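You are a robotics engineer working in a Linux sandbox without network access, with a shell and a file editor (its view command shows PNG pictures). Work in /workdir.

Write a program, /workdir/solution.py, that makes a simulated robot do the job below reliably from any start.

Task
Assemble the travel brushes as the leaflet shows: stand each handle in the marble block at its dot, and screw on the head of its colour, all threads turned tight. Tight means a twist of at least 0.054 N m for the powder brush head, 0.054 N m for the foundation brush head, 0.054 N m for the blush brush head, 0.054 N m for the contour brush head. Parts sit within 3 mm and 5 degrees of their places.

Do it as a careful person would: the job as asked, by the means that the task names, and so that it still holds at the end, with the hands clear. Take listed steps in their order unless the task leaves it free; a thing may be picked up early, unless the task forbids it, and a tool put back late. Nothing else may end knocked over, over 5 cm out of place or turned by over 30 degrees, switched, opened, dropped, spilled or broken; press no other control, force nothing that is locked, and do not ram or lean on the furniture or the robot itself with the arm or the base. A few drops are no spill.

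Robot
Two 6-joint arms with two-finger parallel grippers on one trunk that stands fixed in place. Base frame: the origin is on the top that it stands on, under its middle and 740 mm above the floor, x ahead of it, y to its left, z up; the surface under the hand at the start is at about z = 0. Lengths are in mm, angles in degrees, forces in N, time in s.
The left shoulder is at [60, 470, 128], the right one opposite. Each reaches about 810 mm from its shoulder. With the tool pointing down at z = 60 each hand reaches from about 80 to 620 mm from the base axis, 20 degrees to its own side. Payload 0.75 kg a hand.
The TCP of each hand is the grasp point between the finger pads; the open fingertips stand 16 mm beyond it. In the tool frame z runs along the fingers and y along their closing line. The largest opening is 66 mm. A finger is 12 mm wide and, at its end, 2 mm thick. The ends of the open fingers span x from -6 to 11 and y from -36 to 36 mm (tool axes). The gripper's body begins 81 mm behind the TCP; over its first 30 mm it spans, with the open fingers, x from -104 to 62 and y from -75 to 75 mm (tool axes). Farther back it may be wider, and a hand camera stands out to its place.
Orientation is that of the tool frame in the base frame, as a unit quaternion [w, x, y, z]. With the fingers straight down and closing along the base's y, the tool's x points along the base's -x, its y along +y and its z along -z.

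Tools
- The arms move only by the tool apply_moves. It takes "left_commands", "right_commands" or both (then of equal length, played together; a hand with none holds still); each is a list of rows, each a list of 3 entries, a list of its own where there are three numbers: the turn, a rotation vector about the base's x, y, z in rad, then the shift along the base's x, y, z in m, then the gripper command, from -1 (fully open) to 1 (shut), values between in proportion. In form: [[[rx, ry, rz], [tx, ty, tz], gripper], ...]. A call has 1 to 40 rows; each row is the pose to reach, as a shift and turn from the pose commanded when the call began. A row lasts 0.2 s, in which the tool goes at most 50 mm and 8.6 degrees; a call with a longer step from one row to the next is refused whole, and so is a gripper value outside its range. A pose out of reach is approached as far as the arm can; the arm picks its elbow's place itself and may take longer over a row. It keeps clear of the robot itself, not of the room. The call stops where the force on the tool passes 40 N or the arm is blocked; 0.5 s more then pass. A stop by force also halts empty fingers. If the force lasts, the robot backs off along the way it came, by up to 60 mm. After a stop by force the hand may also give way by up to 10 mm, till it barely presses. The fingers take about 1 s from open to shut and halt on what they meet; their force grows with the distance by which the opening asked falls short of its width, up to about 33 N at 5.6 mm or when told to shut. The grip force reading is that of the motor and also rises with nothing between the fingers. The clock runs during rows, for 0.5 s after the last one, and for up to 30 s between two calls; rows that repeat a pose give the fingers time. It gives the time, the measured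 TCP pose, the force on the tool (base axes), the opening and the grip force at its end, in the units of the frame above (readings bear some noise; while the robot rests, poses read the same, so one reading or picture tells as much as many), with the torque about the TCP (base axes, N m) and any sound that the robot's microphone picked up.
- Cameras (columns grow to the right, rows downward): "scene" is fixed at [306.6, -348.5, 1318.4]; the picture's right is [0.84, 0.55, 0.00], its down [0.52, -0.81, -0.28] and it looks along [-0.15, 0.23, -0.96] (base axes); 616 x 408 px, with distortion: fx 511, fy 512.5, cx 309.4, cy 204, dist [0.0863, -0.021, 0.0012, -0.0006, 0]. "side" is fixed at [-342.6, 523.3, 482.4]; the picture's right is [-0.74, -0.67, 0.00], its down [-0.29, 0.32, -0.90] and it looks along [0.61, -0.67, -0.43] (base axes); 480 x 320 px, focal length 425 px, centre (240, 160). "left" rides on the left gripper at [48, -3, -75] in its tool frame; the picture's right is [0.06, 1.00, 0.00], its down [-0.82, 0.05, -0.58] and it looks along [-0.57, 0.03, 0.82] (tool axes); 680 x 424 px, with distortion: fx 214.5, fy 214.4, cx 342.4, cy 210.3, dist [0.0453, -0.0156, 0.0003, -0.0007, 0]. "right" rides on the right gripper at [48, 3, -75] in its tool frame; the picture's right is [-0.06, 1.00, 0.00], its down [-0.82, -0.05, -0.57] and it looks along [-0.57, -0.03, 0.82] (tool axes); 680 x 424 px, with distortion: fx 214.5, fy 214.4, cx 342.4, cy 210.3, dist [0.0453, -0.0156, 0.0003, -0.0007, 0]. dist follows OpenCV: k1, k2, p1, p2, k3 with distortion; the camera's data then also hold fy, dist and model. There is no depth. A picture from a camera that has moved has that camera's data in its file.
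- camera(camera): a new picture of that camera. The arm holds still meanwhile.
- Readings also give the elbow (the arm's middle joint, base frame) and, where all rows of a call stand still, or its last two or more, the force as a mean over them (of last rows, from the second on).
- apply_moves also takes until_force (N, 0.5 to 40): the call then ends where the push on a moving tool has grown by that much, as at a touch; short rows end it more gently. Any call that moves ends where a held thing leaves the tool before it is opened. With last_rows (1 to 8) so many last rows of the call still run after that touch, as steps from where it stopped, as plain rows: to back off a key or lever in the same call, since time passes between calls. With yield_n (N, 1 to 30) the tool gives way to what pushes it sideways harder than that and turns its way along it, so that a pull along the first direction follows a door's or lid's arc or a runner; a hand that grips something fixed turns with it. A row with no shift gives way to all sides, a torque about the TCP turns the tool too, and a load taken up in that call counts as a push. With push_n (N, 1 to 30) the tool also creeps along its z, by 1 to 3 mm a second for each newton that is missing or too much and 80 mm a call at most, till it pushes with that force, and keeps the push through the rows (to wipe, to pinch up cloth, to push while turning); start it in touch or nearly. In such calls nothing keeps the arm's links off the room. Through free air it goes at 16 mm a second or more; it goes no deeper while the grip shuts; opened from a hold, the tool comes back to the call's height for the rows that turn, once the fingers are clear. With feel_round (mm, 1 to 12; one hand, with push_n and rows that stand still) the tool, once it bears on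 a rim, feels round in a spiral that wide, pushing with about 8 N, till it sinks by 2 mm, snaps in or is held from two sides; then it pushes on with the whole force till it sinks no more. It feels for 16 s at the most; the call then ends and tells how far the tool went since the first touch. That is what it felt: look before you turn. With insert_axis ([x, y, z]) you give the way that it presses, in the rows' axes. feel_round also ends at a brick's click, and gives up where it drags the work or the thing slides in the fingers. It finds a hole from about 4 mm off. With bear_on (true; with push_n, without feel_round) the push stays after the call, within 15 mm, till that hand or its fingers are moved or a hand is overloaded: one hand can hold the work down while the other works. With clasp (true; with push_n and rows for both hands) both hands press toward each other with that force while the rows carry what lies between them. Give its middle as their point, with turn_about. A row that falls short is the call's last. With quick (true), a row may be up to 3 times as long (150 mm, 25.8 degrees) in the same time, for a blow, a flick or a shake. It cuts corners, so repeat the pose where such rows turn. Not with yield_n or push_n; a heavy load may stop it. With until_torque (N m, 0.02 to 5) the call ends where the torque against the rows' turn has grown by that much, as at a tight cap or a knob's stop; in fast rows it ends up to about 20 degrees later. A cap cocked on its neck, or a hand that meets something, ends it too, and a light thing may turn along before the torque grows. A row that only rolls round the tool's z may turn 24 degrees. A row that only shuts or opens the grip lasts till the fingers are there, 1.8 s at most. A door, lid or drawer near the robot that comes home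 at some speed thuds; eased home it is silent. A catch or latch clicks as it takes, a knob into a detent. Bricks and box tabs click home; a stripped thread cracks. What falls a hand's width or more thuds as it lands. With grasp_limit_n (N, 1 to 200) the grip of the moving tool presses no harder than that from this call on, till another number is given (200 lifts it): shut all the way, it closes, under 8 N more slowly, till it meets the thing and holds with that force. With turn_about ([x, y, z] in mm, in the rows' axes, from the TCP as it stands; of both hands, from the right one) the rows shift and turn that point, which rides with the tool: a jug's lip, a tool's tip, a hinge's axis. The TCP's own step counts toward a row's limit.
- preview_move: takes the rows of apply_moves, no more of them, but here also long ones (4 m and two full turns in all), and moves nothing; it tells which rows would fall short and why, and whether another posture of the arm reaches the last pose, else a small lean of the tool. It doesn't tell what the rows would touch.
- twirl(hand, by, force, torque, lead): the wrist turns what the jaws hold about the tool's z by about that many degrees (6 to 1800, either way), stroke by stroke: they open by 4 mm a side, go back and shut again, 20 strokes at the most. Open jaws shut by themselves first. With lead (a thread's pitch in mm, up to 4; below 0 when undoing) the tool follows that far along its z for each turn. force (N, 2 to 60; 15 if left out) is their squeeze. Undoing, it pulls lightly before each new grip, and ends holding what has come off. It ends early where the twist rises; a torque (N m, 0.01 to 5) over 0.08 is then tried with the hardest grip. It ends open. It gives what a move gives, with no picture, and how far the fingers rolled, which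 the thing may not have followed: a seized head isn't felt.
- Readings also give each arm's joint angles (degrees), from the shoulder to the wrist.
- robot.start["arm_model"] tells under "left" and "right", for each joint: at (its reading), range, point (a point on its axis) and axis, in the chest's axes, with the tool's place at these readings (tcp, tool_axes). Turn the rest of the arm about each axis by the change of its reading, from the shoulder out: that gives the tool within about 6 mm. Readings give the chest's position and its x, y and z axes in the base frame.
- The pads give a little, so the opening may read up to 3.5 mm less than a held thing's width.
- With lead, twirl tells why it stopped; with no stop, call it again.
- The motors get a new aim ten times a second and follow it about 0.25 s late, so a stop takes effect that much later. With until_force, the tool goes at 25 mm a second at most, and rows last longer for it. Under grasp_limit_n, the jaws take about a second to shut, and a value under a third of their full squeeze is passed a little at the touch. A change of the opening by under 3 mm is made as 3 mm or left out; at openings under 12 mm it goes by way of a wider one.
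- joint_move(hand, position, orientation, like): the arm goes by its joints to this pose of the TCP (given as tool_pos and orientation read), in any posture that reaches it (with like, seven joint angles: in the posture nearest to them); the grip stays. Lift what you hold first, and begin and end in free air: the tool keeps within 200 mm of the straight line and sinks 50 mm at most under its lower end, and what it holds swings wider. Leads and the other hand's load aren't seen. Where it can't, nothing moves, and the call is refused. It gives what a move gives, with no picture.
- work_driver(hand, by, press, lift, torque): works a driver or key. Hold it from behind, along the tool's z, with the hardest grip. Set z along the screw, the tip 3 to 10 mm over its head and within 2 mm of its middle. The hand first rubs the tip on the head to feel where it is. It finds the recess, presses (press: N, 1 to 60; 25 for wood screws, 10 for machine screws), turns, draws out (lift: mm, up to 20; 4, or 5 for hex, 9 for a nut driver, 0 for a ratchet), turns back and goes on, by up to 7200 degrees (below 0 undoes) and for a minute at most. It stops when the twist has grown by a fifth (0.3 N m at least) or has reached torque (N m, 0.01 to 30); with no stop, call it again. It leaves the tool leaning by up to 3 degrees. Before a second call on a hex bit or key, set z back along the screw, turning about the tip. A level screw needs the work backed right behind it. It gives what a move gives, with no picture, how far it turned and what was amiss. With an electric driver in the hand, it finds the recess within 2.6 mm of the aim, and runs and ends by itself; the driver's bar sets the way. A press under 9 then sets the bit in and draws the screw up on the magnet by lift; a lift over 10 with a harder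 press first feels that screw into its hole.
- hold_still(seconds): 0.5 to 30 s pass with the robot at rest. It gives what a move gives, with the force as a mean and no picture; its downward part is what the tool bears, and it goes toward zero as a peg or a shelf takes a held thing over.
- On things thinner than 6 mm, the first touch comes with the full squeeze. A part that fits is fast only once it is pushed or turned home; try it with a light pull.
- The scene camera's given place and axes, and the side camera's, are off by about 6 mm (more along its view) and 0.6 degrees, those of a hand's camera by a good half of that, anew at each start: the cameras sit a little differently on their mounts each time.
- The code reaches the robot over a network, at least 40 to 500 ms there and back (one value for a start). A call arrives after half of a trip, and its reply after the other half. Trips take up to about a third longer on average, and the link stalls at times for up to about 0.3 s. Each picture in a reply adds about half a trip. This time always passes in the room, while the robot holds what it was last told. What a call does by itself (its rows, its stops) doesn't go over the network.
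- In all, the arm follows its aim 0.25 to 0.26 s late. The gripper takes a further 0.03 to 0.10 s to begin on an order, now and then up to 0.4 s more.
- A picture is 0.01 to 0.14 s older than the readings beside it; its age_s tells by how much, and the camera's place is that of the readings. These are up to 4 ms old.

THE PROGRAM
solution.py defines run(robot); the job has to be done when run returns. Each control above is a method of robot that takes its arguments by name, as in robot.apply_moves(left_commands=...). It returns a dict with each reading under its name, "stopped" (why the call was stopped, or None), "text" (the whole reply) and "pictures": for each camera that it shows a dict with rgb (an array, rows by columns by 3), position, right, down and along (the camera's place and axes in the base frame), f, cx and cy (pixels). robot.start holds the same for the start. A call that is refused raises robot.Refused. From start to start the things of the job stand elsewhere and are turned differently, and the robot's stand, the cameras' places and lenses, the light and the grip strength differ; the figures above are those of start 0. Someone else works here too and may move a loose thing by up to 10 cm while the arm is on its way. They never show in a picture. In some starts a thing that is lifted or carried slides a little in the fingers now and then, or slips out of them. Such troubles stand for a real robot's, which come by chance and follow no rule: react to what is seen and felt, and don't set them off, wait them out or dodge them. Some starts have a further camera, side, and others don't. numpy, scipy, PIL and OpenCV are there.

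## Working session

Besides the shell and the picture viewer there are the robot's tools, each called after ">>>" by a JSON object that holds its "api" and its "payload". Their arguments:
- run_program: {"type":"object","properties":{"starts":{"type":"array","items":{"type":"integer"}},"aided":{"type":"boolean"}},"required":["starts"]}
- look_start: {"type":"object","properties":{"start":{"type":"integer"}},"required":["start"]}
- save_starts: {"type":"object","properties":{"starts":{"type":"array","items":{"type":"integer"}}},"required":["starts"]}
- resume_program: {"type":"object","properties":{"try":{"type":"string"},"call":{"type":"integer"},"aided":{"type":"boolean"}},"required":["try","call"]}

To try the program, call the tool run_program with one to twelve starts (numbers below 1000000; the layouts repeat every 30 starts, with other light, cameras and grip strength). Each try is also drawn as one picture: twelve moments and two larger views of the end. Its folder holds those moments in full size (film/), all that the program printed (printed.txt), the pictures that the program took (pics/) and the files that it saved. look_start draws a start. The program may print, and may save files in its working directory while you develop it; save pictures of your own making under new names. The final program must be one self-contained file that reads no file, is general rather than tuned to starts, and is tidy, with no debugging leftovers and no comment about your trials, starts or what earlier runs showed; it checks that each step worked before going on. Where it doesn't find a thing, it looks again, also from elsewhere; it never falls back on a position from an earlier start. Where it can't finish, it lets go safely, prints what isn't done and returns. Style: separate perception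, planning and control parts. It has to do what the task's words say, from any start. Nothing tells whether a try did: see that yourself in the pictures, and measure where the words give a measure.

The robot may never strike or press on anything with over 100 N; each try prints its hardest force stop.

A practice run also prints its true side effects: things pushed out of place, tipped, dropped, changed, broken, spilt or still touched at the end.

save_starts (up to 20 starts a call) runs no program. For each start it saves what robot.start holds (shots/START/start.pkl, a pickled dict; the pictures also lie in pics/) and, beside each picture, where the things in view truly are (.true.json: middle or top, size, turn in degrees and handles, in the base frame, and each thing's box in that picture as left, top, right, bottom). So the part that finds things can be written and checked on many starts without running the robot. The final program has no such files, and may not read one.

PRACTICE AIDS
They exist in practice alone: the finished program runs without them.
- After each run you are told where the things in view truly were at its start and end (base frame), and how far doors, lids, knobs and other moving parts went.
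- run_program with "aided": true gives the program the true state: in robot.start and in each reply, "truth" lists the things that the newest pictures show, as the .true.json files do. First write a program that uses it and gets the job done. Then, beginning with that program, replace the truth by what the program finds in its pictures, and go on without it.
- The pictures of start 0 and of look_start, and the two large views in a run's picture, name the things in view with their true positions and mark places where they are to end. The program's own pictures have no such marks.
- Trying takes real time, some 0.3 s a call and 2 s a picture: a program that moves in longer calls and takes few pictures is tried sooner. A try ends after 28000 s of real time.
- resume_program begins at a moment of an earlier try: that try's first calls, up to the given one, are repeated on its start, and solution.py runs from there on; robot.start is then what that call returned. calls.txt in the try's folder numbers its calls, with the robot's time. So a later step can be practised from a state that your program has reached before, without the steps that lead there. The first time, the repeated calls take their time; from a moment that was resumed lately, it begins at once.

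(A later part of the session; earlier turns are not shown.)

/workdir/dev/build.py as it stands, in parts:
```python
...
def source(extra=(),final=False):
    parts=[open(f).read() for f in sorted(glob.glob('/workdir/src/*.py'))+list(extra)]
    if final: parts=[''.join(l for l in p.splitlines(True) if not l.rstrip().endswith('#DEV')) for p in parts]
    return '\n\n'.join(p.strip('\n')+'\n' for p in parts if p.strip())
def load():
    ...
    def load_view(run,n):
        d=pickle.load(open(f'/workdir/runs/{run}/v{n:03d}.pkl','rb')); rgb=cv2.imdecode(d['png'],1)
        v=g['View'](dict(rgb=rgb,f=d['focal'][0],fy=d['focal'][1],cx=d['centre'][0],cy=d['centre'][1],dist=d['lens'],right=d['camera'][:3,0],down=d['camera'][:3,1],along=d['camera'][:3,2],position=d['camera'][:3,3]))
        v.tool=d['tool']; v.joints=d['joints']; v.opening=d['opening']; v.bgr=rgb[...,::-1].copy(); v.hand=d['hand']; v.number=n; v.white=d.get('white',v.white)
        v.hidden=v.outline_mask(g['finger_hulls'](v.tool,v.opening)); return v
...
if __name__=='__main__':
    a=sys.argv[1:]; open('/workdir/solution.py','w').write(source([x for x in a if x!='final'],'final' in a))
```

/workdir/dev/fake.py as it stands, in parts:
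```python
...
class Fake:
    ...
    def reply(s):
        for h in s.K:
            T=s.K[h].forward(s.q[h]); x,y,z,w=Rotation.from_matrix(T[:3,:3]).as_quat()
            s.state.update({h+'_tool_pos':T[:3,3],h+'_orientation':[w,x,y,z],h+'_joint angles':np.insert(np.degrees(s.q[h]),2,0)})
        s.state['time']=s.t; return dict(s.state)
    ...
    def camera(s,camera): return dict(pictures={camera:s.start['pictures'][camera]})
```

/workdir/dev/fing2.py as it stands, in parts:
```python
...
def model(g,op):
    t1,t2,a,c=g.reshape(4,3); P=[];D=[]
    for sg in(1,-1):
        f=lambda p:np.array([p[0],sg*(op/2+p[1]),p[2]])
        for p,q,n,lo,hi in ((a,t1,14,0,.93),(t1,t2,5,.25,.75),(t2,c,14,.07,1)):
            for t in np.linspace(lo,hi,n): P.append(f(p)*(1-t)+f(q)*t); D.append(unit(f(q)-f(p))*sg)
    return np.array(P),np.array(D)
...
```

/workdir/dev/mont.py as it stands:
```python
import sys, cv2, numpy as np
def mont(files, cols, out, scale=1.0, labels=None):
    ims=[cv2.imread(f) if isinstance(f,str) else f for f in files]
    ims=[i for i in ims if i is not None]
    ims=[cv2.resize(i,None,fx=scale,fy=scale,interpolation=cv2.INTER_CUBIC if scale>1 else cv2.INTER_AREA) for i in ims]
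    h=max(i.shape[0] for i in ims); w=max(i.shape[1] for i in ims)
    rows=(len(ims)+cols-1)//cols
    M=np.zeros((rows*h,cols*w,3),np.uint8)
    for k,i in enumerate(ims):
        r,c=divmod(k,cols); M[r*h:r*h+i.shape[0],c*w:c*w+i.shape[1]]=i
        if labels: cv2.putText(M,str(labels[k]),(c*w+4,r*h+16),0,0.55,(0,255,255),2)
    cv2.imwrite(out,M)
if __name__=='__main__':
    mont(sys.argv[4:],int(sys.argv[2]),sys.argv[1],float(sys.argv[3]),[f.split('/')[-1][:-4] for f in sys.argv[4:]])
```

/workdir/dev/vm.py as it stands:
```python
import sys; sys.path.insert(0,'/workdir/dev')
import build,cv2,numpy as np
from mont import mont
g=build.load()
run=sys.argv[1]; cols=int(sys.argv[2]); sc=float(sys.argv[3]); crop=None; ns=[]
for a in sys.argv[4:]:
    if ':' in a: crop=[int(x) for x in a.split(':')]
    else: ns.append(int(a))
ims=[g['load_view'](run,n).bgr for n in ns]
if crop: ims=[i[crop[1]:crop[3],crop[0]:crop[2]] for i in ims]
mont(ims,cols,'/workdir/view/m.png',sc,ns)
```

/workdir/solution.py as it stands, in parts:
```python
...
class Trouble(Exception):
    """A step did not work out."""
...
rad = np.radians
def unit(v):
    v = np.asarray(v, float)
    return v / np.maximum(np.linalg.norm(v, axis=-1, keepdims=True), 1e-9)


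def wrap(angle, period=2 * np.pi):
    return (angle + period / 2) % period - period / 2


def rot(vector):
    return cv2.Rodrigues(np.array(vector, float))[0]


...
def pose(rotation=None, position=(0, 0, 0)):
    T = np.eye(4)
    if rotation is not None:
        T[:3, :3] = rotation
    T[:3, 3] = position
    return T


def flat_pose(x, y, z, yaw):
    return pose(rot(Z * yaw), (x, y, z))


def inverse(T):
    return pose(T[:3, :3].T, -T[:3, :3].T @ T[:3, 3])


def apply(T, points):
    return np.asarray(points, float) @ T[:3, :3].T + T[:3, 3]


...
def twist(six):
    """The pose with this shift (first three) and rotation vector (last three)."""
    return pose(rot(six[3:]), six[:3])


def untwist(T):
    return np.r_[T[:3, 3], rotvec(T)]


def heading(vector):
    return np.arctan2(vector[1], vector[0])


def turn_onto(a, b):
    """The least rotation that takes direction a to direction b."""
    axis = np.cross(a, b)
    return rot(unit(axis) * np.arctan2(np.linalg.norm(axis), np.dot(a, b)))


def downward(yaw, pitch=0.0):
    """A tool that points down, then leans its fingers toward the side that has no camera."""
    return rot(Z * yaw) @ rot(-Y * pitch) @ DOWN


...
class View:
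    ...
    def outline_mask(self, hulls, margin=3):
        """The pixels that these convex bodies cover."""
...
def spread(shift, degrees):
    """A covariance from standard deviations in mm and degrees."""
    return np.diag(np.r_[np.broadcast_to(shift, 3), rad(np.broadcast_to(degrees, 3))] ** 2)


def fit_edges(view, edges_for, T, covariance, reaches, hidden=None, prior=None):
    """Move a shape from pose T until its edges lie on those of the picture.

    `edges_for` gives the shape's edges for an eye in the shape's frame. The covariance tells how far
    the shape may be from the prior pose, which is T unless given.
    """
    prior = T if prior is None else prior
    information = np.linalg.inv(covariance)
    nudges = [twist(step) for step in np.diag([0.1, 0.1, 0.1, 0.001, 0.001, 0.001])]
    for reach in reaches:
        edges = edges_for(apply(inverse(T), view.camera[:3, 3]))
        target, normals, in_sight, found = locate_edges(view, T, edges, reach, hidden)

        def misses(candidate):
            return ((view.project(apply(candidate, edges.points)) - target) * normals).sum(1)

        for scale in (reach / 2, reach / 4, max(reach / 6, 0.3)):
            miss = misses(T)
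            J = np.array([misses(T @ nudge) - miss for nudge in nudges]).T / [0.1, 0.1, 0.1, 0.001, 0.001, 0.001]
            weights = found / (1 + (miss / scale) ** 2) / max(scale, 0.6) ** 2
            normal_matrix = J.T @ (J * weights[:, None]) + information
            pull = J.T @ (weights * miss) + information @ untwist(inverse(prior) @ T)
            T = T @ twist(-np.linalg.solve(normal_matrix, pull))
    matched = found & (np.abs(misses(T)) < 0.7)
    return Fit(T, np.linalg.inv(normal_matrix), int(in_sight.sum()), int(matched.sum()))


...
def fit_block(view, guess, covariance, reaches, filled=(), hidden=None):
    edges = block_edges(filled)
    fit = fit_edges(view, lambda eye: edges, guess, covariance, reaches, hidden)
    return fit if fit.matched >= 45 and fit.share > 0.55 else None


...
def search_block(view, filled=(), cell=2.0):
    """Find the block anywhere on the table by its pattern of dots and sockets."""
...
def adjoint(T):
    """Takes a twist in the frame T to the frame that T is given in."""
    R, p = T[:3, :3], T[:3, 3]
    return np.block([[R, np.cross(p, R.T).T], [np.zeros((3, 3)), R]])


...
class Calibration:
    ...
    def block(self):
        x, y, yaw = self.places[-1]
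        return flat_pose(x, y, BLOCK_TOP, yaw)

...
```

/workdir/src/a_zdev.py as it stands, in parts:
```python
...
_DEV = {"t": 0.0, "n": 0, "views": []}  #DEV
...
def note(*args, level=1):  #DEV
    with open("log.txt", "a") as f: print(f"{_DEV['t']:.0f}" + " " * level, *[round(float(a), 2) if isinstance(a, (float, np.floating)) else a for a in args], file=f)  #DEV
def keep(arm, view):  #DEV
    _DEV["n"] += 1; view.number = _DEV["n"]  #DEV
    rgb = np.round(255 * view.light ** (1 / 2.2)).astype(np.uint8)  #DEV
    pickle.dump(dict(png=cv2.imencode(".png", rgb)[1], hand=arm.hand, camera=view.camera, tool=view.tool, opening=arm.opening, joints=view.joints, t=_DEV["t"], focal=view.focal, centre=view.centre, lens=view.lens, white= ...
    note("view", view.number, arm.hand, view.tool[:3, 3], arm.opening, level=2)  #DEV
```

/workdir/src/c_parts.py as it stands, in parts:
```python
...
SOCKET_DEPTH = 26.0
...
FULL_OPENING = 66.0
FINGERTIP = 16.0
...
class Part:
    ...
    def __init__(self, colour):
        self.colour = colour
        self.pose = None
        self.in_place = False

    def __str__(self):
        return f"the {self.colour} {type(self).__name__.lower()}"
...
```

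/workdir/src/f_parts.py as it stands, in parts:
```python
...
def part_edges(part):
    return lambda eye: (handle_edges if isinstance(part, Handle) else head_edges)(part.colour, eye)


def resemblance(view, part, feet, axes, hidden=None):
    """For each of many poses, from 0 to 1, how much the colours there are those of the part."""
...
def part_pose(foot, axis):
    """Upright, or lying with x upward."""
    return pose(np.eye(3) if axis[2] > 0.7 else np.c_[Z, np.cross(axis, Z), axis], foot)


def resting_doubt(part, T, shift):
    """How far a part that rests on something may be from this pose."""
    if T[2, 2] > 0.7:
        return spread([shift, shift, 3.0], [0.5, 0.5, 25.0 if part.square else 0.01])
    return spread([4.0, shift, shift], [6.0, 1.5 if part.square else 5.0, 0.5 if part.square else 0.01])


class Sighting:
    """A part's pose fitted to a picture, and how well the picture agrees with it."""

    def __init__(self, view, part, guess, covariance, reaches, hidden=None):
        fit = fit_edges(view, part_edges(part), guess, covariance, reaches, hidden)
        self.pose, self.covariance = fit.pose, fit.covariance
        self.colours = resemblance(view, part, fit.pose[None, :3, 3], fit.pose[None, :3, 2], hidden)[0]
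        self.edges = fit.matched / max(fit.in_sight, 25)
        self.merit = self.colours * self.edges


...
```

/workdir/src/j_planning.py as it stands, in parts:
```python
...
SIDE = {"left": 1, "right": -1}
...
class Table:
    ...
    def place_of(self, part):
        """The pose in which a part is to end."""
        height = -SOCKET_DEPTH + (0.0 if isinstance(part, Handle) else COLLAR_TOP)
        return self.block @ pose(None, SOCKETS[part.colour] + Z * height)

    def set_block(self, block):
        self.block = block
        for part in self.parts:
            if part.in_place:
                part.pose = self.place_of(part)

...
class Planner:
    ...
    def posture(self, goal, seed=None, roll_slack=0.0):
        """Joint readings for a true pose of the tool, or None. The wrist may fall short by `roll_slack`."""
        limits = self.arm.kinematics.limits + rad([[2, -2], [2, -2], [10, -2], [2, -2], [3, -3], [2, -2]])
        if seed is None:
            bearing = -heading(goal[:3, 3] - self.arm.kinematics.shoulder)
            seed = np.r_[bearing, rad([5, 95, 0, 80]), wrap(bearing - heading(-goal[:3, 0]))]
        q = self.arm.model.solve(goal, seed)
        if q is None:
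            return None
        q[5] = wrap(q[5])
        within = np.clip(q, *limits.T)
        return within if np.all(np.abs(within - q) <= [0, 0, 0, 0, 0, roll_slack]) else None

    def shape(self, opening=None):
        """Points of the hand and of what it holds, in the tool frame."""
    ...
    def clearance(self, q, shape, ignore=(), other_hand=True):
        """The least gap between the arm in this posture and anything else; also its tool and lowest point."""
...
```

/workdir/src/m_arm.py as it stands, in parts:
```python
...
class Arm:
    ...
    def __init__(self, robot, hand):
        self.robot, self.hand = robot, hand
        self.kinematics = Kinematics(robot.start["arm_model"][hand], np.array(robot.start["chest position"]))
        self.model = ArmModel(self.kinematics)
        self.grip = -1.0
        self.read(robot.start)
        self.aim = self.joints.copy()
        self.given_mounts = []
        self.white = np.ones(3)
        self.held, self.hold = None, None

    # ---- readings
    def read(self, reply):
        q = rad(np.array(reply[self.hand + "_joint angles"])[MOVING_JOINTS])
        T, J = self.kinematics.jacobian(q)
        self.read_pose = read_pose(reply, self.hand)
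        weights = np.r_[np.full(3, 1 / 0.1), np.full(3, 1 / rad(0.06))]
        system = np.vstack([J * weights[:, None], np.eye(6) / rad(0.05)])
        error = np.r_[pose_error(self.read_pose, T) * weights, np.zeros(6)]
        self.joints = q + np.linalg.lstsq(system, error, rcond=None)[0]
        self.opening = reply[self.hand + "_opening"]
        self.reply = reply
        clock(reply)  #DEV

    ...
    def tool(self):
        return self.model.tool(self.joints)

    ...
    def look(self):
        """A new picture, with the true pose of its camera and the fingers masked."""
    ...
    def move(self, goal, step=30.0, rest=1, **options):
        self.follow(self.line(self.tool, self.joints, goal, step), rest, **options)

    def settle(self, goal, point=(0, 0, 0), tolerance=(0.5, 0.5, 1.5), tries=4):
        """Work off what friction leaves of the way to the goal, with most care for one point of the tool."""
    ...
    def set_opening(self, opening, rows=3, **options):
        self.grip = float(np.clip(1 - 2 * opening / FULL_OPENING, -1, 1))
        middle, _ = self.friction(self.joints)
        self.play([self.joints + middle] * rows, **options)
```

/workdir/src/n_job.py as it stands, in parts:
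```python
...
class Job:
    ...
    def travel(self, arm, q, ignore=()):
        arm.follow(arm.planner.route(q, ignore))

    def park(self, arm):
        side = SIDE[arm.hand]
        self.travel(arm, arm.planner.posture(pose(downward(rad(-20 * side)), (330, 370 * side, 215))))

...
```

View /workdir/view/m.png

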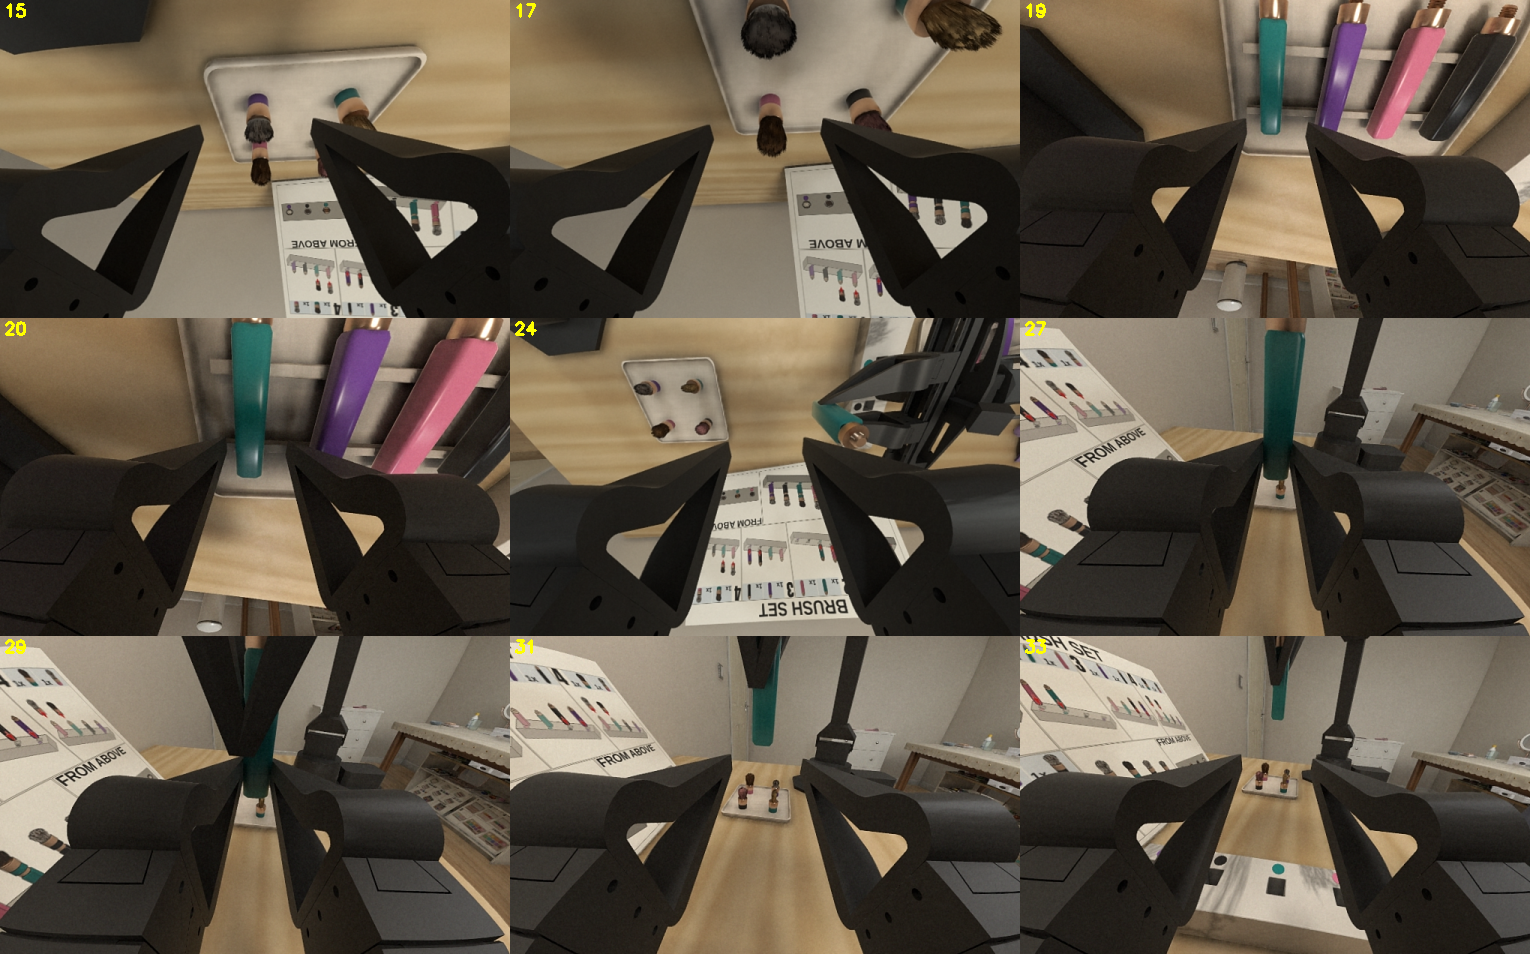

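```bash
cd /workdir && python3 - <<'E'
import re
def sub(f,a,b):
    s=open(f).read(); assert s.count(a)==1,(f,a,s.count(a)); open(f,'w').write(s.replace(a,b))
sub('src/j_planning.py','''            bearing = -heading(goal[:3, 3] - self.arm.kinematics.shoulder)
            seed = np.r_[bearing, rad([5, 95, 0, 80]), wrap(bearing - heading(-goal[:3, 0]))]''',
'''            side = SIDE[self.arm.hand]
            bearing = -side * heading(goal[:3, 3] - self.arm.kinematics.shoulder)
            seed = np.r_[bearing, rad([5, 95, 0, 80]), wrap(bearing + side * heading(-goal[:3, 0]))]''')
sub('src/m_arm.py','''        self.grip = -1.0
        self.read(robot.start)''','''        self.grip = -1.0
        self.held, self.hold = None, None
        self.read(robot.start)''')
sub('src/m_arm.py','''        self.white = np.ones(3)
        self.held, self.hold = None, None
''','''        self.white = np.ones(3)
''')
sub('src/m_arm.py','''        self.reply = reply
''','''        if self.held is not None:
            self.held.pose = self.tool @ self.hold
        self.reply = reply  #DEV
''')
sub('src/c_parts.py','''        self.pose = None
        self.in_place = False
''','''        self.pose = None
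        self.doubt = None
        self.in_place = False
''')
s=open('src/a_zdev.py').read()
s+='''class Counting:  #DEV
    def __init__(self, robot, calls=0): self.robot, self.calls, self.start, self.Refused = robot, calls, robot.start, robot.Refused  #DEV
    def __getattr__(self, name):  #DEV
        self.calls += 1; return getattr(self.robot, name)  #DEV
def checkpoint(job, name):  #DEV
    class P(pickle.Pickler):  #DEV
        def persistent_id(self, o): return "robot" if o is job.robot else o.__name__ if isinstance(o, type) and globals().get(o.__name__) is o else None  #DEV
    for arm in job.arms: arm.reply = {k: v for k, v in arm.reply.items() if k != "pictures"}  #DEV
    with open(f"ck_{name}.pkl", "wb") as f: P(f).dump((job, dict(_DEV), job.robot.calls))  #DEV
    note("CHECKPOINT", name, "call", job.robot.calls)  #DEV
def restore(robot, data):  #DEV
    import io, base64, zlib  #DEV
    counting = Counting(robot)  #DEV
    class U(pickle.Unpickler):  #DEV
        def persistent_load(self, name): return counting if name == "robot" else globals()[name]  #DEV
    job, dev, counting.calls = U(io.BytesIO(zlib.decompress(base64.b64decode(data)))).load(); _DEV.update(dev)  #DEV
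    return job  #DEV
def truths(reply):  #DEV
    tr = reply.get("truth", []); return {t["name"]: t for t in (tr if isinstance(tr, list) else tr["things"])}  #DEV
def true_name(part): return part.colour + " brush handle" if isinstance(part, Handle) else dict(pink="powder", teal="foundation", black="blush", purple="contour")[part.colour] + " brush head"  #DEV
def tell(reply, *parts):  #DEV
    for part in parts:  #DEV
        t = truths(reply).get(true_name(part)); t and note("TRUE", part, t["centre"], t["yaw"], t["tilt"], t.get("foot_top_z"))  #DEV
'''
open('src/a_zdev.py','w').write(s)
sub('src/a_zdev.py','''hand=arm.hand, camera''','''hand=arm.hand, parts=[(type(p).__name__, p.colour, p.pose, p.doubt, p.in_place) for p in arm.planner.table.parts], block=arm.planner.table.block, held=str(arm.held), other=(arm.planner.other.tool, arm.planner.other.opening), camera''')
sub('dev/build.py','''    a=sys.argv[1:]; open('/workdir/solution.py','w').write(source([x for x in a if x!='final'],'final' in a))''',
'''    import base64,zlib
    a=sys.argv[1:]; s=source([x for x in a if x.endswith('.py')],'final' in a)
    for x in a:
        if x.endswith('.pkl'): s+='\\nSAVED=%r\\n'%base64.b64encode(zlib.compress(open(x,'rb').read()))
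    open('/workdir/solution.py','w').write(s)''')
sub('dev/build.py','''v.white=d.get('white',v.white)''','''v.white=d.get('white',v.white); v.d=d''')
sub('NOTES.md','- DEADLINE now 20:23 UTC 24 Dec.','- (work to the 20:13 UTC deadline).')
E
cat > src/k_grips.py <<'E'
# ======================================================================================
# Planning: grips
# ======================================================================================

SIDE_GRIP_POINT = np.array([3.0, 0.0, 10.5])
TOP_GRIP_POINT = np.array([0.0, 0.0, 0.0])
MIRROR = np.diag([1.0, -1.0, 1.0, 1.0])


def side_grip(part, lean):
    """The tool's pose for taking a lying part near its foot, with the camera toward its top."""
    R = downward(heading(-part.pose[:3, 2]), lean)
    return pose(R, apply(part.pose, Z * part.side_grip) - R @ SIDE_GRIP_POINT)


def top_grip(part, yaw):
    """The tool's pose for taking an upright part from above, as near to this yaw as its faces allow."""
    if part.square:
        yaw += wrap(heading(part.pose[:3, 0]) - yaw, np.pi / 2)
    R = turn_onto(Z, part.pose[:3, 2]) @ downward(yaw)
    return pose(R, apply(part.pose, Z * part.top_grip) - R @ TOP_GRIP_POINT)


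def backed(tool, back, aside=0.0):
    """A tool pose drawn back along its fingers, and shifted toward its camera's side."""
    return tool @ pose(None, (aside, 0.0, -back))


def offering(hand, hold):
    """The pose in which a hand offers a part upright to the other, and joint readings near it."""
    side = SIDE[hand]
    level = np.c_[Z, -side * X, -side * Y]
    R = turn_onto(level @ hold[:3, 2], Z) @ level
    return pose(R, np.array([240.0, -side * 90.0, 200.0]) - R @ hold[:3, 3]), rad([63, 18, 107, 138, 43, 33])
E
cat > src/h_tracking.py <<'E'
# ======================================================================================
# Perception: following things from picture to picture
# ======================================================================================

SIZE_DOUBT = 0.02           # how far, as a share, the distance told by a part's apparent size may be off


def part_hulls(part):
    return [apply(part.pose, body) for body in part.bodies]


def hidden_by(view, parts, behind=None):
    """The pixels covered by those of these parts that are nearer than `behind`."""
    def distance(part):
        return np.linalg.norm(part.middle - view.camera[:3, 3])

    parts = [part for part in parts if part.pose is not None and part is not behind]
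    nearer = [part for part in parts if behind is None or distance(part) < distance(behind)]
    return view.outline_mask([hull for part in nearer for hull in part_hulls(part)], 4)


def follow_part(view, part, doubt, hidden=None):
    """Look for a part near its pose. Gives the sighting, with pose and covariance weighed against the doubt."""
    prior = part.pose
    ray = part.middle - view.camera[:3, 3]
    scale = view.focal[0] / np.linalg.norm(ray)
    local_ray = np.r_[prior[:3, :3].T @ ray, 0, 0, 0]
    widened = doubt + SIZE_DOUBT ** 2 * np.outer(local_ray, local_ray) + spread(0.1, 0.1)
    plane = prior[:3, :3].T @ turn_onto(Z, unit(ray))[:, :2]
    flat = plane.T @ widened[:3, :3] @ plane
    steps = np.stack(np.meshgrid(*[np.linspace(-3, 3, 21)] * 2), -1).reshape(-1, 2)
    offsets = steps @ (widened[:3, :3] @ plane @ np.linalg.inv(np.linalg.cholesky(flat)).T).T
    feet = apply(prior, offsets)
    scores = resemblance(view, part, feet, np.tile(prior[:3, 2], (len(feet), 1)), hidden)
    scores *= np.exp(-0.04 * (steps ** 2).sum(1))
    weights = np.maximum(scores - 0.8 * scores.max(), 1e-12)
    reaches = tuple(max(2.0, scale * mm) for mm in (3.0, 1.5, 0.8, 0.5))
    guesses = [prior, pose(prior[:3, :3], weights @ feet / weights.sum())]
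    sighting = max((Sighting(view, part, guess, widened, reaches, hidden, prior) for guess in guesses),
                   key=lambda candidate: candidate.edges * (0.3 + candidate.colours))
    gain = doubt @ np.linalg.inv(widened)
    change = untwist(inverse(prior) @ sighting.pose)
    sighting.pose = prior @ twist(gain @ change)
    sighting.covariance = doubt - gain @ (widened - sighting.covariance) @ gain.T
    note("follow", part, f"{sighting.colours:.2f}/{sighting.edges:.2f}", "raw", change * [1, 1, 1, 57.3, 57.3, 57.3], "at", sighting.pose[:3, 3], "sd", np.sqrt(np.diag(sighting.covariance))[:3])  #DEV
    return sighting


def follow_block(view, block, slack, parts):
    """Look for the block near its pose, or else anywhere."""
    filled = [part.colour for part in parts if part.in_place]
    hidden = hidden_by(view, parts)
    level = flat_pose(*block[:3, 3], heading(block[:3, 0]))
    reach = view.focal[0] * slack / np.linalg.norm(block[:3, 3] - view.camera[:3, 3])
    reaches = [r for r in (24, 16, 10, 6) if r < 2.5 * reach] + [4, 3, 2, 2]
    fit = fit_block(view, level, spread(slack, [1.0, 1.0, 2.0]), reaches, filled, hidden)
    note("block", fit and (fit.matched, round(fit.share, 2), untwist(inverse(block) @ fit.pose) * [1, 1, 1, 57.3, 57.3, 57.3], fit.pose[:3, 3]))  #DEV
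    return fit or search_block(view, filled)
E
python3 - <<'E'
def sub(f,a,b):
    s=open(f).read(); assert s.count(a)==1,(f,a,s.count(a)); open(f,'w').write(s.replace(a,b))
sub('/workdir/src/f_parts.py','''reaches, hidden=None):
        fit = fit_edges(view, part_edges(part), guess, covariance, reaches, hidden)''','''reaches, hidden=None, prior=None):
        fit = fit_edges(view, part_edges(part), guess, covariance, reaches, hidden, prior)''')
E
cat >> src/n_job.py <<'E'

    # ---- looking

    def other(self, arm):
        return self.left if arm is self.right else self.right

    def see_part(self, arm, part, slack, view=None):
        """Bring a part's pose up to date. It may have shifted by `slack` against this hand's reckoning."""
        view = view or arm.look()
        doubt = part.doubt + spread(slack, slack / 8)
        sighting = follow_part(view, part, doubt, hidden_by(view, self.table.parts, part))
        if sighting.edges < 0.3:
            raise Trouble(f"{part} is not where it was")
        part.pose, part.doubt = sighting.pose, sighting.covariance

    def see_held(self, arm, view):
        """Bring the hold on a part up to date."""
        part = arm.held
        part.pose = view.tool @ arm.hold
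        to_part = adjoint(inverse(arm.hold))
        slide = to_part @ spread([1.0, 0.05, 1.5], [0.1, 1.5, 0.1]) @ to_part.T
        sighting = follow_part(view, part, part.doubt + slide)
        arm.hold, part.doubt = inverse(view.tool) @ sighting.pose, sighting.covariance
        part.pose = arm.tool @ arm.hold
        note("hold", arm.hold[:3, 3], arm.hold[:3, 2])  #DEV

    def see_block(self, view, slack):
        fit = follow_block(view, self.table.block, slack, self.table.parts)
        if fit is None:
            raise Trouble("the block is not where it was")
        self.table.set_block(fit.pose)

    # ---- taking

    def shut_on(self, arm, part):
        arm.set_opening(0.0)
        note("grip", arm.hand, arm.opening)  #DEV
        if abs(arm.opening - (2 * part.radius - 1)) > 3:
            raise Trouble(f"the fingers missed {part}")
        hold = inverse(arm.tool) @ part.pose
        axis = unit(hold[:3, 2] * [1, 0, 1])
        R = turn_onto(hold[:3, 2], axis) @ hold[:3, :3]
        if part.square:
            R = R @ rot(Z * wrap(heading(R.T @ Y), np.pi / 2))
        note("hold before centring", hold[:3, 3], hold[:3, 2])  #DEV
        arm.held, arm.hold = part, pose(R, hold[:3, 3] * [1, 0, 1])

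    def take_lying(self, arm, part):
        for lean in rad([0, 7, 14, 20]):
            goal = side_grip(part, lean)
            q = arm.planner.posture(backed(goal, 55), None, rad(6))
            if q is not None and arm.planner.clearance(q, arm.planner.shape(38), [part])[0] > 15:
                break
        else:
            raise Trouble(f"no grip on {part}")
        note("lean", np.degrees(lean))  #DEV
        self.travel(arm, q)
        self.see_part(arm, part, 6.0)
        arm.grip = 1 - 2 * 38 / FULL_OPENING
        arm.move(backed(side_grip(part, lean), 25))
        self.see_part(arm, part, 0.5)
        arm.move(side_grip(part, lean), step=10)
        arm.settle(side_grip(part, lean), tolerance=(1, 1, 1.2), tries=3)
        self.shut_on(arm, part)
        arm.move(backed(arm.tool, 35), step=12)
        self.see_held(arm, arm.look())

    def take_upright(self, arm, part, yaw, opening):
        """Close in on an upright part from above, and grip it."""
        clear = part.length - part.top_grip + FINGERTIP + 18
        self.travel(arm, arm.planner.posture(backed(top_grip(part, yaw), clear, 25)))
        self.see_part(arm, part, 7.0)
        arm.grip = 1 - 2 * opening / FULL_OPENING
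        arm.move(backed(top_grip(part, yaw), clear - 8))
        self.see_part(arm, part, 0.4)
        arm.move(backed(top_grip(part, yaw), 3), step=12)
        self.see_part(arm, part, 0.4)
        arm.settle(top_grip(part, yaw))
        self.see_part(arm, part, 0.2)  #DEV
        self.shut_on(arm, part)

    def hand_over(self, giver, taker):
        part = giver.held
        goal, seed = offering(giver.hand, giver.hold)
        self.travel(giver, giver.planner.posture(goal, seed))
        self.see_held(giver, giver.look())
        giver.settle(offering(giver.hand, giver.hold)[0], tolerance=(3, 3, 3), tries=2)
        giver.held = None
        self.take_upright(taker, part, rad(90) * SIDE[giver.hand], 34)
        giver.set_opening(40)
        giver.move(backed(giver.tool, 70))
        self.see_held(taker, taker.look())
        self.park(giver)

    # ---- placing

    def seat_pose(self, arm, yaw, lift):
        """The tool's pose that has the held part this far above its place."""
        place = self.table.place_of(arm.held) @ pose(None, Z * lift)
        tools = [place @ pose(rot(Z * k * np.pi / 2)) @ inverse(arm.hold) for k in range(4)]
        return min(tools, key=lambda tool: abs(wrap(heading(-tool[:3, 0]) - yaw)))

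    def stand_handle(self, arm):
        handle = arm.held
        for turn in rad([90, -90]):
            yaw = heading(self.table.block[:3, 0]) + turn
            q = arm.planner.posture(self.seat_pose(arm, yaw, SOCKET_DEPTH + 45))
            if q is not None and abs(q[5]) < rad(165):
                break
        self.travel(arm, q)
        for slack, gap in ((7.0, 12.0), (1.5, 3.0)):
            view = arm.look()
            self.see_held(arm, view)
            self.see_block(view, slack)
            arm.move(self.seat_pose(arm, yaw, SOCKET_DEPTH + gap), step=12)
        butt = arm.hold[:3, 3]
        arm.settle(self.seat_pose(arm, yaw, SOCKET_DEPTH + 3), butt)
        for lift in (SOCKET_DEPTH - 8, -4):
            arm.move(self.seat_pose(arm, yaw, lift), step=3, rest=2)
            note("insert", lift, apply(inverse(self.table.place_of(handle)) @ arm.tool, butt), arm.reply[arm.hand + "_contact_force"])  #DEV
        arm.set_opening(0.0, rows=1)
        arm.look()  #DEV
        arm.set_opening(30)
        arm.held, handle.in_place = None, True
        handle.pose = self.table.place_of(handle)
        arm.move(backed(arm.tool, 55), step=15)
        arm.grip = -1.0
        handle.doubt = spread([0.5, 0.5, 4.0], [1.0, 1.0, 2.0])
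        view = arm.look()
        self.see_block(view, 2.0)
        self.see_part(arm, handle, 0.1, view)
        tell(self.robot.camera(camera="scene"), handle)  #DEV
E
cat > dev/exp4.py <<'E'
def from_truth(job):
    T=truths(job.robot.start)
    for p in job.table.parts:
        t=T[true_name(p)]; c=np.array(t['centre'])
        if isinstance(p,Handle):
            h=rot(Z*rad(t['yaw']+90))@X; p.pose=part_pose(c-h*42.5,h)
        else: p.pose=part_pose(np.r_[c[:2],4.],Z)
        p.doubt=resting_doubt(p,p.pose,2.0)
def run(robot):
    job=Job(Counting(robot)); job.get_bearings(); from_truth(job); checkpoint(job,'bearings')
    L,R=job.arms
    for c,h in job.table.handles.items():
        note('=====',c); job.take_lying(L,h); job.hand_over(L,R); job.stand_handle(R); job.park(R); checkpoint(job,c)
    head=job.table.heads['teal']; job.take_upright(R,head,rad(30),48); R.move(backed(R.tool,70)); job.see_held(R,R.look()); checkpoint(job,'head')
E
cat > dev/t_fake.py <<'E'
"""Runs an experiment's motions on the stand-in with perception stubbed out."""
import sys,time; from fake import *
import os; os.chdir('/tmp')
exec(open('/workdir/'+sys.argv[1]).read(),g)
g['keep']=lambda *a:None; g['checkpoint']=lambda *a:None; g['LEVEL']=int(os.environ.get('LEVEL',0))
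class J(g['Job']):
    def get_bearings(s):
        T=truths(s.robot.start); B=T['marble block']; s.table.block=flat_pose(*B['centre'][:2],36,rad(B['yaw'])); L=T['leaflet']; s.table.leaflet=flat_pose(*L['centre'][:2],0,rad(L['yaw']+90))@pose(None,[-96,0,0])
        for a in s.arms:
            a.model.seat=pose(None,[48,0,-75]); a.friction=lambda q:(np.zeros(6),np.zeros(6)); s.park(a)
    def see_part(s,*a): pass
    def see_held(s,*a): pass
    def see_block(s,*a): pass
    def shut_on(s,arm,part):
        so=arm.set_opening; arm.set_opening=lambda o:so(2*part.radius-1); print('gap',arm.hand,part,round(arm.planner.clearance(arm.joints,arm.planner.shape(),[part])[0]),np.degrees(arm.joints).round()); super().shut_on(arm,part); arm.set_opening=so
g['Job']=J
for n in sys.argv[2:]:
    f=Fake(int(n)); t=time.time()
    try: g['run'](f)
    except Trouble as e: print('TROUBLE',e)
    print(n,'sim',round(f.t),'cpu',round(time.time()-t))
E
python3 dev/t_fake.py dev/exp4.py 9 20 7
```

```text
gap left the teal handle 11 [  57.   -8.  141.   -0.   47. -119.]
gap right the teal handle 11 [ 65.  13.  66.   0. 101. -25.]
gap left the pink handle 10 [  65.    5.  124.   -0.   50. -111.]
gap right the pink handle 11 [ 65.  13.  66.   0. 101. -25.]
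gap left the purple handle 13 [  61.   -1.  133.   -0.   48. -115.]
gap right the purple handle 11 [ 65.  13.  66.   0. 101. -25.]
gap left the black handle 13 [  67.   12.  115.   -0.   53. -109.]
gap right the black handle 11 [ 65.  13.  66.   0. 101. -25.]
gap right the teal head 12 [ 52.  -5. 138.   0.  47.  22.]
9 sim 254 cpu 6
gap left the teal handle 11 [  50.   -4.  137.   -0.   48. -161.]
gap right the teal handle 12 [ 65.  13.  66.  -0. 101. -25.]
gap left the pink handle 10 [  67.    3.  128.   -0.   49. -144.]
gap right the pink handle 12 [ 65.  13.  66.  -0. 101. -25.]
gap left the purple handle 13 [  59.   -1.  133.   -0.   48. -152.]
gap right the purple handle 12 [ 65.  13.  66.  -0. 101. -25.]
gap left the black handle 13 [  73.    7.  122.   -0.   51. -138.]
gap right the black handle 12 [ 65.  13.  66.  -0. 101. -25.]
gap right the teal head 12 [ 57.  -1. 133.   0.  48.  27.]
20 sim 265 cpu 6
gap left the teal handle 10 [  53.   -7.  140.    7.   51. -128.]
gap right the teal handle 11 [ 65.  13.  66.  -0. 101. -25.]
gap left the pink handle 10 [  66.    5.  125.   -0.   50. -110.]
gap right the pink handle 11 [ 65.  13.  66.  -0. 101. -25.]
gap left the purple handle 13 [  63.   -2.  134.   -0.   48. -113.]
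gap right the purple handle 11 [ 65.  13.  66.  -0. 101. -25.]
gap left the black handle 13 [  69.   11.  116.   -0.   53. -107.]
gap right the black handle 11 [ 65.  13.  66.  -0. 101. -25.]
gap right the teal head 12 [ 53.   0. 132.   0.  48.  23.]
7 sim 275 cpu 6
```

```bash
cd /workdir && python3 dev/build.py dev/exp4.py
```

```text
(no output)
```

>>> {"api": "run_program", "payload": {"starts": [9,20,7], "aided": true}}

```text
start 9: the program crashed; ended at 335 s after 166 calls; force stops 0; side effects: none; picture: runs/010_start9/film.png
truly, at the start (base frame, mm): marble block middle [217.0, -24.0, 18.0], turned 20.0 degrees; pink brush handle middle [217.0, 183.0, 19.0], turned -86.0 degrees; teal brush handle middle [211.0, 273.0, 19.0], turned -86.0 degrees; black brush handle middle [220.0, 138.0, 19.0], turned -86.0 degrees; purple brush handle middle [214.0, 228.0, 19.0], turned -86.0 degrees; powder brush head middle [294.0, -343.0, 33.0], turned -83.0 degrees; foundation brush head middle [215.0, -272.0, 30.0], turned -83.0 degrees; blush brush head middle [285.0, -263.0, 29.0], turned -83.0 degrees; contour brush head middle [225.0, -351.0, 26.0], turned -83.0 degrees; brush head tray middle [255.0, -307.0, 6.0], turned -83.0 degrees; leaflet middle [503.0, -71.0, 133.0], turned -90.0 degrees; handle tray middle [217.0, 205.0, 6.0], turned -86.0 degrees; lilac pyjama shorts middle [289.0, 474.0, 34.0], its own corners (two of the hem, then the upper outer ends) [[279.0, 428.0, 1.0], [408.0, 437.0, 1.0], [407.0, 542.0, 5.0], [259.0, 567.0, 2.0]], the middle of its top edge [365.0, 494.0, 1.0], 18% lying open
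truly, at the end (base frame, mm): marble block middle [217.0, -24.0, 18.0], turned 20.0 degrees; pink brush handle middle [130.0, -56.0, 51.0], turned -160.0 degrees; teal brush handle middle [169.0, 18.0, 27.0], turned -160.0 degrees; black brush handle middle [220.0, 138.0, 19.0], turned -86.0 degrees; purple brush handle middle [288.0, 60.0, 27.0], turned -161.0 degrees; powder brush head middle [294.0, -343.0, 33.0], turned -83.0 degrees; foundation brush head middle [215.0, -272.0, 30.0], turned -83.0 degrees; blush brush head middle [285.0, -263.0, 29.0], turned -83.0 degrees; contour brush head middle [225.0, -351.0, 26.0], turned -83.0 degrees; lilac pyjama shorts middle [289.0, 474.0, 34.0], its own corners (two of the hem, then the upper outer ends) [[279.0, 428.0, 1.0], [408.0, 437.0, 1.0], [407.0, 542.0, 5.0], [259.0, 567.0, 2.0]], the middle of its top edge [365.0, 494.0, 1.0], 18% lying open; leaflet middle [503.0, -71.0, 133.0], turned -90.0 degrees; handle tray middle [217.0, 205.0, 6.0], turned -86.0 degrees; brush head tray middle [255.0, -307.0, 6.0], turned -83.0 degrees
Traceback (most recent call last):
  File "solution.py", line 1588, in run
    note('=====',c); job.take_lying(L,h); job.hand_over(L,R); job.stand_handle(R); job.park(R); checkpoint(job,c)
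                                                              ~~~~~~~~~~~~~~~~^^^
  File "solution.py", line 1572, in stand_handle
    self.see_part(arm, handle, 0.1, view)
    ~~~~~~~~~~~~~^^^^^^^^^^^^^^^^^^^^^^^^
  File "solution.py", line 1454, in see_part
    raise Trouble(f"{part} is not where it was")
<run_path>.Trouble: the purple handle is not where it was

start 20: the program crashed; ended at 121 s after 77 calls; force stops 0; side effects: none; picture: runs/010_start20/film.png
truly, at the start (base frame, mm): marble block middle [209.0, -31.0, 18.0], turned 16.0 degrees; pink brush handle middle [197.0, 183.0, 19.0], turned -121.0 degrees; teal brush handle middle [243.0, 260.0, 19.0], turned -121.0 degrees; black brush handle middle [173.0, 144.0, 19.0], turned -121.0 degrees; purple brush handle middle [220.0, 221.0, 19.0], turned -121.0 degrees; powder brush head middle [291.0, -310.0, 33.0], turned -83.0 degrees; foundation brush head middle [211.0, -240.0, 30.0], turned -83.0 degrees; blush brush head middle [280.0, -231.0, 29.0], turned -83.0 degrees; contour brush head middle [221.0, -319.0, 26.0], turned -83.0 degrees; handle tray middle [210.0, 201.0, 6.0], turned -121.0 degrees; leaflet middle [476.0, -81.0, 133.0], turned -98.0 degrees; brush head tray middle [251.0, -275.0, 6.0], turned -83.0 degrees; lilac pyjama shorts middle [289.0, 474.0, 34.0], its own corners (two of the hem, then the upper outer ends) [[279.0, 428.0, 1.0], [408.0, 437.0, 1.0], [407.0, 541.0, 5.0], [259.0, 567.0, 2.0]], the middle of its top edge [365.0, 494.0, 1.0], 18% lying open
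truly, at the end (base frame, mm): marble block middle [209.0, -31.0, 18.0], turned 16.0 degrees; pink brush handle middle [197.0, 183.0, 19.0], turned -121.0 degrees; teal brush handle middle [180.0, -40.0, 51.0], turned -164.0 degrees; black brush handle middle [173.0, 144.0, 19.0], turned -121.0 degrees; purple brush handle middle [220.0, 221.0, 19.0], turned -121.0 degrees; powder brush head middle [291.0, -310.0, 33.0], turned -83.0 degrees; foundation brush head middle [211.0, -240.0, 30.0], turned -83.0 degrees; blush brush head middle [280.0, -231.0, 29.0], turned -83.0 degrees; contour brush head middle [221.0, -319.0, 26.0], turned -83.0 degrees; lilac pyjama shorts middle [289.0, 474.0, 34.0], its own corners (two of the hem, then the upper outer ends) [[279.0, 428.0, 1.0], [408.0, 437.0, 1.0], [407.0, 541.0, 5.0], [259.0, 567.0, 2.0]], the middle of its top edge [365.0, 494.0, 1.0], 18% lying open; handle tray middle [210.0, 201.0, 6.0], turned -121.0 degrees; brush head tray middle [251.0, -275.0, 6.0], turned -83.0 degrees; leaflet middle [476.0, -81.0, 133.0], turned -98.0 degrees
Traceback (most recent call last):
  File "solution.py", line 1588, in run
    note('=====',c); job.take_lying(L,h); job.hand_over(L,R); job.stand_handle(R); job.park(R); checkpoint(job,c)
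                                                              ~~~~~~~~~~~~~~~~^^^
  File "solution.py", line 1572, in stand_handle
    self.see_part(arm, handle, 0.1, view)
    ~~~~~~~~~~~~~^^^^^^^^^^^^^^^^^^^^^^^^
  File "solution.py", line 1454, in see_part
    raise Trouble(f"{part} is not where it was")
<run_path>.Trouble: the teal handle is not where it was

start 7: the program crashed; ended at 123 s after 70 calls; force stops 0; side effects: none; picture: runs/010_start7/film.png
truly, at the start (base frame, mm): marble block middle [227.0, -28.0, 18.0], turned -174.0 degrees; pink brush handle middle [209.0, 185.0, 19.0], turned -86.0 degrees; teal brush handle middle [203.0, 275.0, 19.0], turned -86.0 degrees; black brush handle middle [212.0, 140.0, 19.0], turned -86.0 degrees; purple brush handle middle [206.0, 230.0, 19.0], turned -86.0 degrees; powder brush head middle [296.0, -328.0, 33.0], turned -94.0 degrees; foundation brush head middle [232.0, -244.0, 30.0], turned -94.0 degrees; blush brush head middle [301.0, -248.0, 29.0], turned -94.0 degrees; contour brush head middle [226.0, -324.0, 26.0], turned -94.0 degrees; leaflet middle [504.0, -28.0, 133.0], turned -101.0 degrees; brush head tray middle [264.0, -286.0, 6.0], turned -94.0 degrees; handle tray middle [209.0, 207.0, 6.0], turned -86.0 degrees; lilac pyjama shorts middle [289.0, 474.0, 34.0], its own corners (two of the hem, then the upper outer ends) [[279.0, 428.0, 1.0], [408.0, 437.0, 1.0], [407.0, 541.0, 5.0], [259.0, 567.0, 2.0]], the middle of its top edge [365.0, 494.0, 1.0], 18% lying open
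truly, at the end (base frame, mm): marble block middle [227.0, -28.0, 18.0], turned -174.0 degrees; pink brush handle middle [209.0, 185.0, 19.0], turned -86.0 degrees; teal brush handle middle [252.0, 33.0, 27.0], turned 10.0 degrees; black brush handle middle [212.0, 140.0, 19.0], turned -86.0 degrees; purple brush handle middle [206.0, 230.0, 19.0], turned -86.0 degrees; powder brush head middle [296.0, -328.0, 33.0], turned -94.0 degrees; foundation brush head middle [232.0, -244.0, 30.0], turned -94.0 degrees; blush brush head middle [301.0, -248.0, 29.0], turned -94.0 degrees; contour brush head middle [226.0, -324.0, 26.0], turned -94.0 degrees; lilac pyjama shorts middle [289.0, 474.0, 34.0], its own corners (two of the hem, then the upper outer ends) [[279.0, 428.0, 1.0], [408.0, 437.0, 1.0], [407.0, 541.0, 5.0], [259.0, 567.0, 2.0]], the middle of its top edge [365.0, 494.0, 1.0], 18% lying open; leaflet middle [504.0, -28.0, 133.0], turned -101.0 degrees; handle tray middle [209.0, 207.0, 6.0], turned -86.0 degrees; brush head tray middle [264.0, -286.0, 6.0], turned -94.0 degrees
Traceback (most recent call last):
  File "solution.py", line 1588, in run
    note('=====',c); job.take_lying(L,h); job.hand_over(L,R); job.stand_handle(R); job.park(R); checkpoint(job,c)
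                                                              ~~~~~~~~~~~~~~~~^^^
  File "solution.py", line 1572, in stand_handle
    self.see_part(arm, handle, 0.1, view)
    ~~~~~~~~~~~~~^^^^^^^^^^^^^^^^^^^^^^^^
  File "solution.py", line 1454, in see_part
    raise Trouble(f"{part} is not where it was")
<run_path>.Trouble: the teal handle is not where it was
```

```bash
cd /workdir && awk '/=====/{n++} n==1' runs/010_start9/log.txt | cut -c1-170
```

```text
70  ===== teal
70  lean 0.0
70   route left 23 24.0 [np.float64(52.5), np.float64(17.3)] [  56.78  -15.86  136.08   -0.65   59.45 -122.24]
82   view 13 left [191.05 271.55  85.65] 65.9
82  follow the teal handle 0.76/0.94 raw [ 0.45  2.23 -1.   -0.4  -0.31  0.54] at [167.76 267.74  19.43] sd [2.62 0.17 0.53]
84   view 14 left [190.   269.5   55.73] 37.8
84  follow the teal handle 0.72/0.92 raw [ 0.09 -0.09  0.06 -0.05 -0.07  0.28] at [167.8  267.83  19.46] sd [1.68 0.15 0.42]
87   settle left [ 0.02  0.88 -0.47  0.42  0.33 -0.19]
88  grip left 15.2
88  hold before centring [-21.08  -0.94  10.44] [1.   0.   0.01]
90   view 15 left [189.7  269.43  66.41] 15.2
90  follow the teal handle 0.59/0.88 raw [-0.07  0.11  0.06  0.27  0.47 -0.14] at [168.76 267.94  55.78] sd [1.33 0.13 0.42]
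90  hold [-21.04   0.1   10.55] [ 1. -0.  0.]
90   route left 32 32.0 [np.float64(27.3), np.float64(80.7)] [ 62.62  17.9  108.31 138.05  43.12  29.12]
105   view 16 left [241.94 -77.58 218.39] 15.2
105  follow the teal handle 0.81/0.85 raw [-0.03  0.09 -0.09  0.06  0.07 -0.07] at [241.87 -88.15 197.29] sd [1.26 0.12 0.41]
105  hold [-21.12   0.16  10.55] [ 1. -0.  0.]
105   settle left [-1.37 -1.56  2.86 -0.    0.07  0.05]
105   route right 11 13.0 [np.float64(134.8), np.float64(38.8)] [ 61.94  11.74  57.49   4.73 109.85 -29.03]
109   view 17 right [ 238.66 -109.93  318.25] 65.9
109  follow the teal handle 0.75/0.63 raw [ 1.04  0.24  0.42 -0.71 -0.94  0.03] at [241.15 -87.4  197.57] sd [1.4  0.31 2.92]
111   view 18 right [236.6  -86.99 310.17] 33.9
111  follow the teal handle 0.43/0.54 raw [-1.29  0.01  2.96 -0.1   0.04 -0.02] at [241.16 -88.24 199.11] sd [0.81 0.27 1.88]
114   view 19 right [239.32 -88.8  263.89] 33.9
114  follow the teal handle 0.71/0.59 raw [ 0.44  0.09 -0.09  0.11 -0.39  0.16] at [241.07 -87.84 199.11] sd [0.68 0.21 1.24]
114   settle right [ 0.69 -0.21 -2.16  0.7   0.04  0.12]
116   settle right [ 0.37 -0.71  0.67  0.53  0.    0.12]
118   settle right [-0.31  0.12  0.16 -0.   -0.23  0.18]
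118   view 20 right [240.38 -89.08 261.92] 33.9
118  follow the teal handle 0.69/0.55 raw [-0.31 -0.11  1.16 -0.01  0.11 -0.02] at [241.16 -87.87 199.64] sd [0.59 0.19 1.04]
120  grip right 15.2
120  hold before centring [ 0.07 -0.27 61.94] [-0.  0. -1.]
123   view 21 right [240.27 -89.33 261.99] 15.2
123  follow the teal handle 0.67/0.65 raw [-0.81  0.36  0.41  0.25  0.69  0.16] at [240.53 -88.6  200.19] sd [0.7  0.17 1.21]
123  hold [ 0.73  0.31 61.8 ] [-0.01 -0.   -1.  ]
123   route left 20 22.0 [np.float64(63.0), np.float64(52.6)] [ 20.2  -13.54 107.69  -0.6   85.59  -2.84]
130   route right 3 5.0 [np.float64(135.1), np.float64(45.0)] [ 72.58  18.63  81.18   5.12  78.55 -38.28]
132   view 22 right [185.08 -35.79 144.19] 15.2
132  follow the teal handle 0.86/0.83 raw [ 0.09  0.17 -0.04  0.23  0.03  0.06] at [184.88 -35.11  82.4 ] sd [0.73 0.16 1.25]
132  hold [ 0.67  0.47 61.79] [-0.02 -0.01 -1.  ]
132  block (166, 0.87, array([-0.31, -0.41,  0.01, -0.72,  0.04, -0.07]), array([213.93, -27.25,  36.01]))
135   view 23 right [185.03 -35.22 110.62] 15.2
135  follow the teal handle 0.72/0.74 raw [ 2.75 -0.03 -0.02  0.06 -2.06 -0.  ] at [184.02 -33.23  49.08] sd [1.   0.16 1.27]
135  hold [-1.91  0.48 61.55] [ 0.02 -0.01 -1.  ]
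135  block (149, 0.82, array([ 0.28, -0.72,  0.31,  0.1 ,  0.02, -0.06]), array([214.43, -27.83,  36.32]))
137   settle right [ 0.74 -0.7   0.54 -0.16 -0.19 -0.11]
138   settle right [-0.57 -0.44 -1.33 -0.03  0.06 -0.21]
140   settle right [-0.28 -0.56  0.03 -0.03 -0.06  0.05]
141   settle right [-0.25  0.93  1.9   0.12 -0.1   0.13]
145  insert 18.0 [ 0.76  2.57 25.2 ] [0.3, 5.2, 14.2]
148  insert -4 [ 0.91 12.34 12.87] [-0.5, 9.7, 18.8]
149   view 24 right [181.2  -28.36  84.51] 15.2
154   view 25 right [179.2  -30.7  137.22] 30.0
154  block (145, 0.83, array([-0.44,  0.66, -0.14, -0.35, -0.01,  0.05]), array([213.8 , -27.36,  36.17]))
154  follow the teal handle 0.00/0.42 raw [-0.63  0.07  3.38 -0.68 -0.02 -0.08] at [184.1  -38.17  13.11] sd [0.31 0.47 2.26]
154  TRUE the teal handle [170.0, 18.0, 28.0] -160.0 126 [-4.0, 59.0]
154   route right 14 16.0 [np.float64(24.1), np.float64(135.5)] [ 19.14 -13.53 106.9    4.82  85.55  -2.06]
160  CHECKPOINT teal call 77
```

```bash
cd /workdir && python3 dev/vm.py 010_start9 4 0.62 15 17 18 19 20 21 22 23 24 25 26 27 2>&1 | tail -1; ls runs/010_start9/v*.pkl | wc -l
```

```text
51
```

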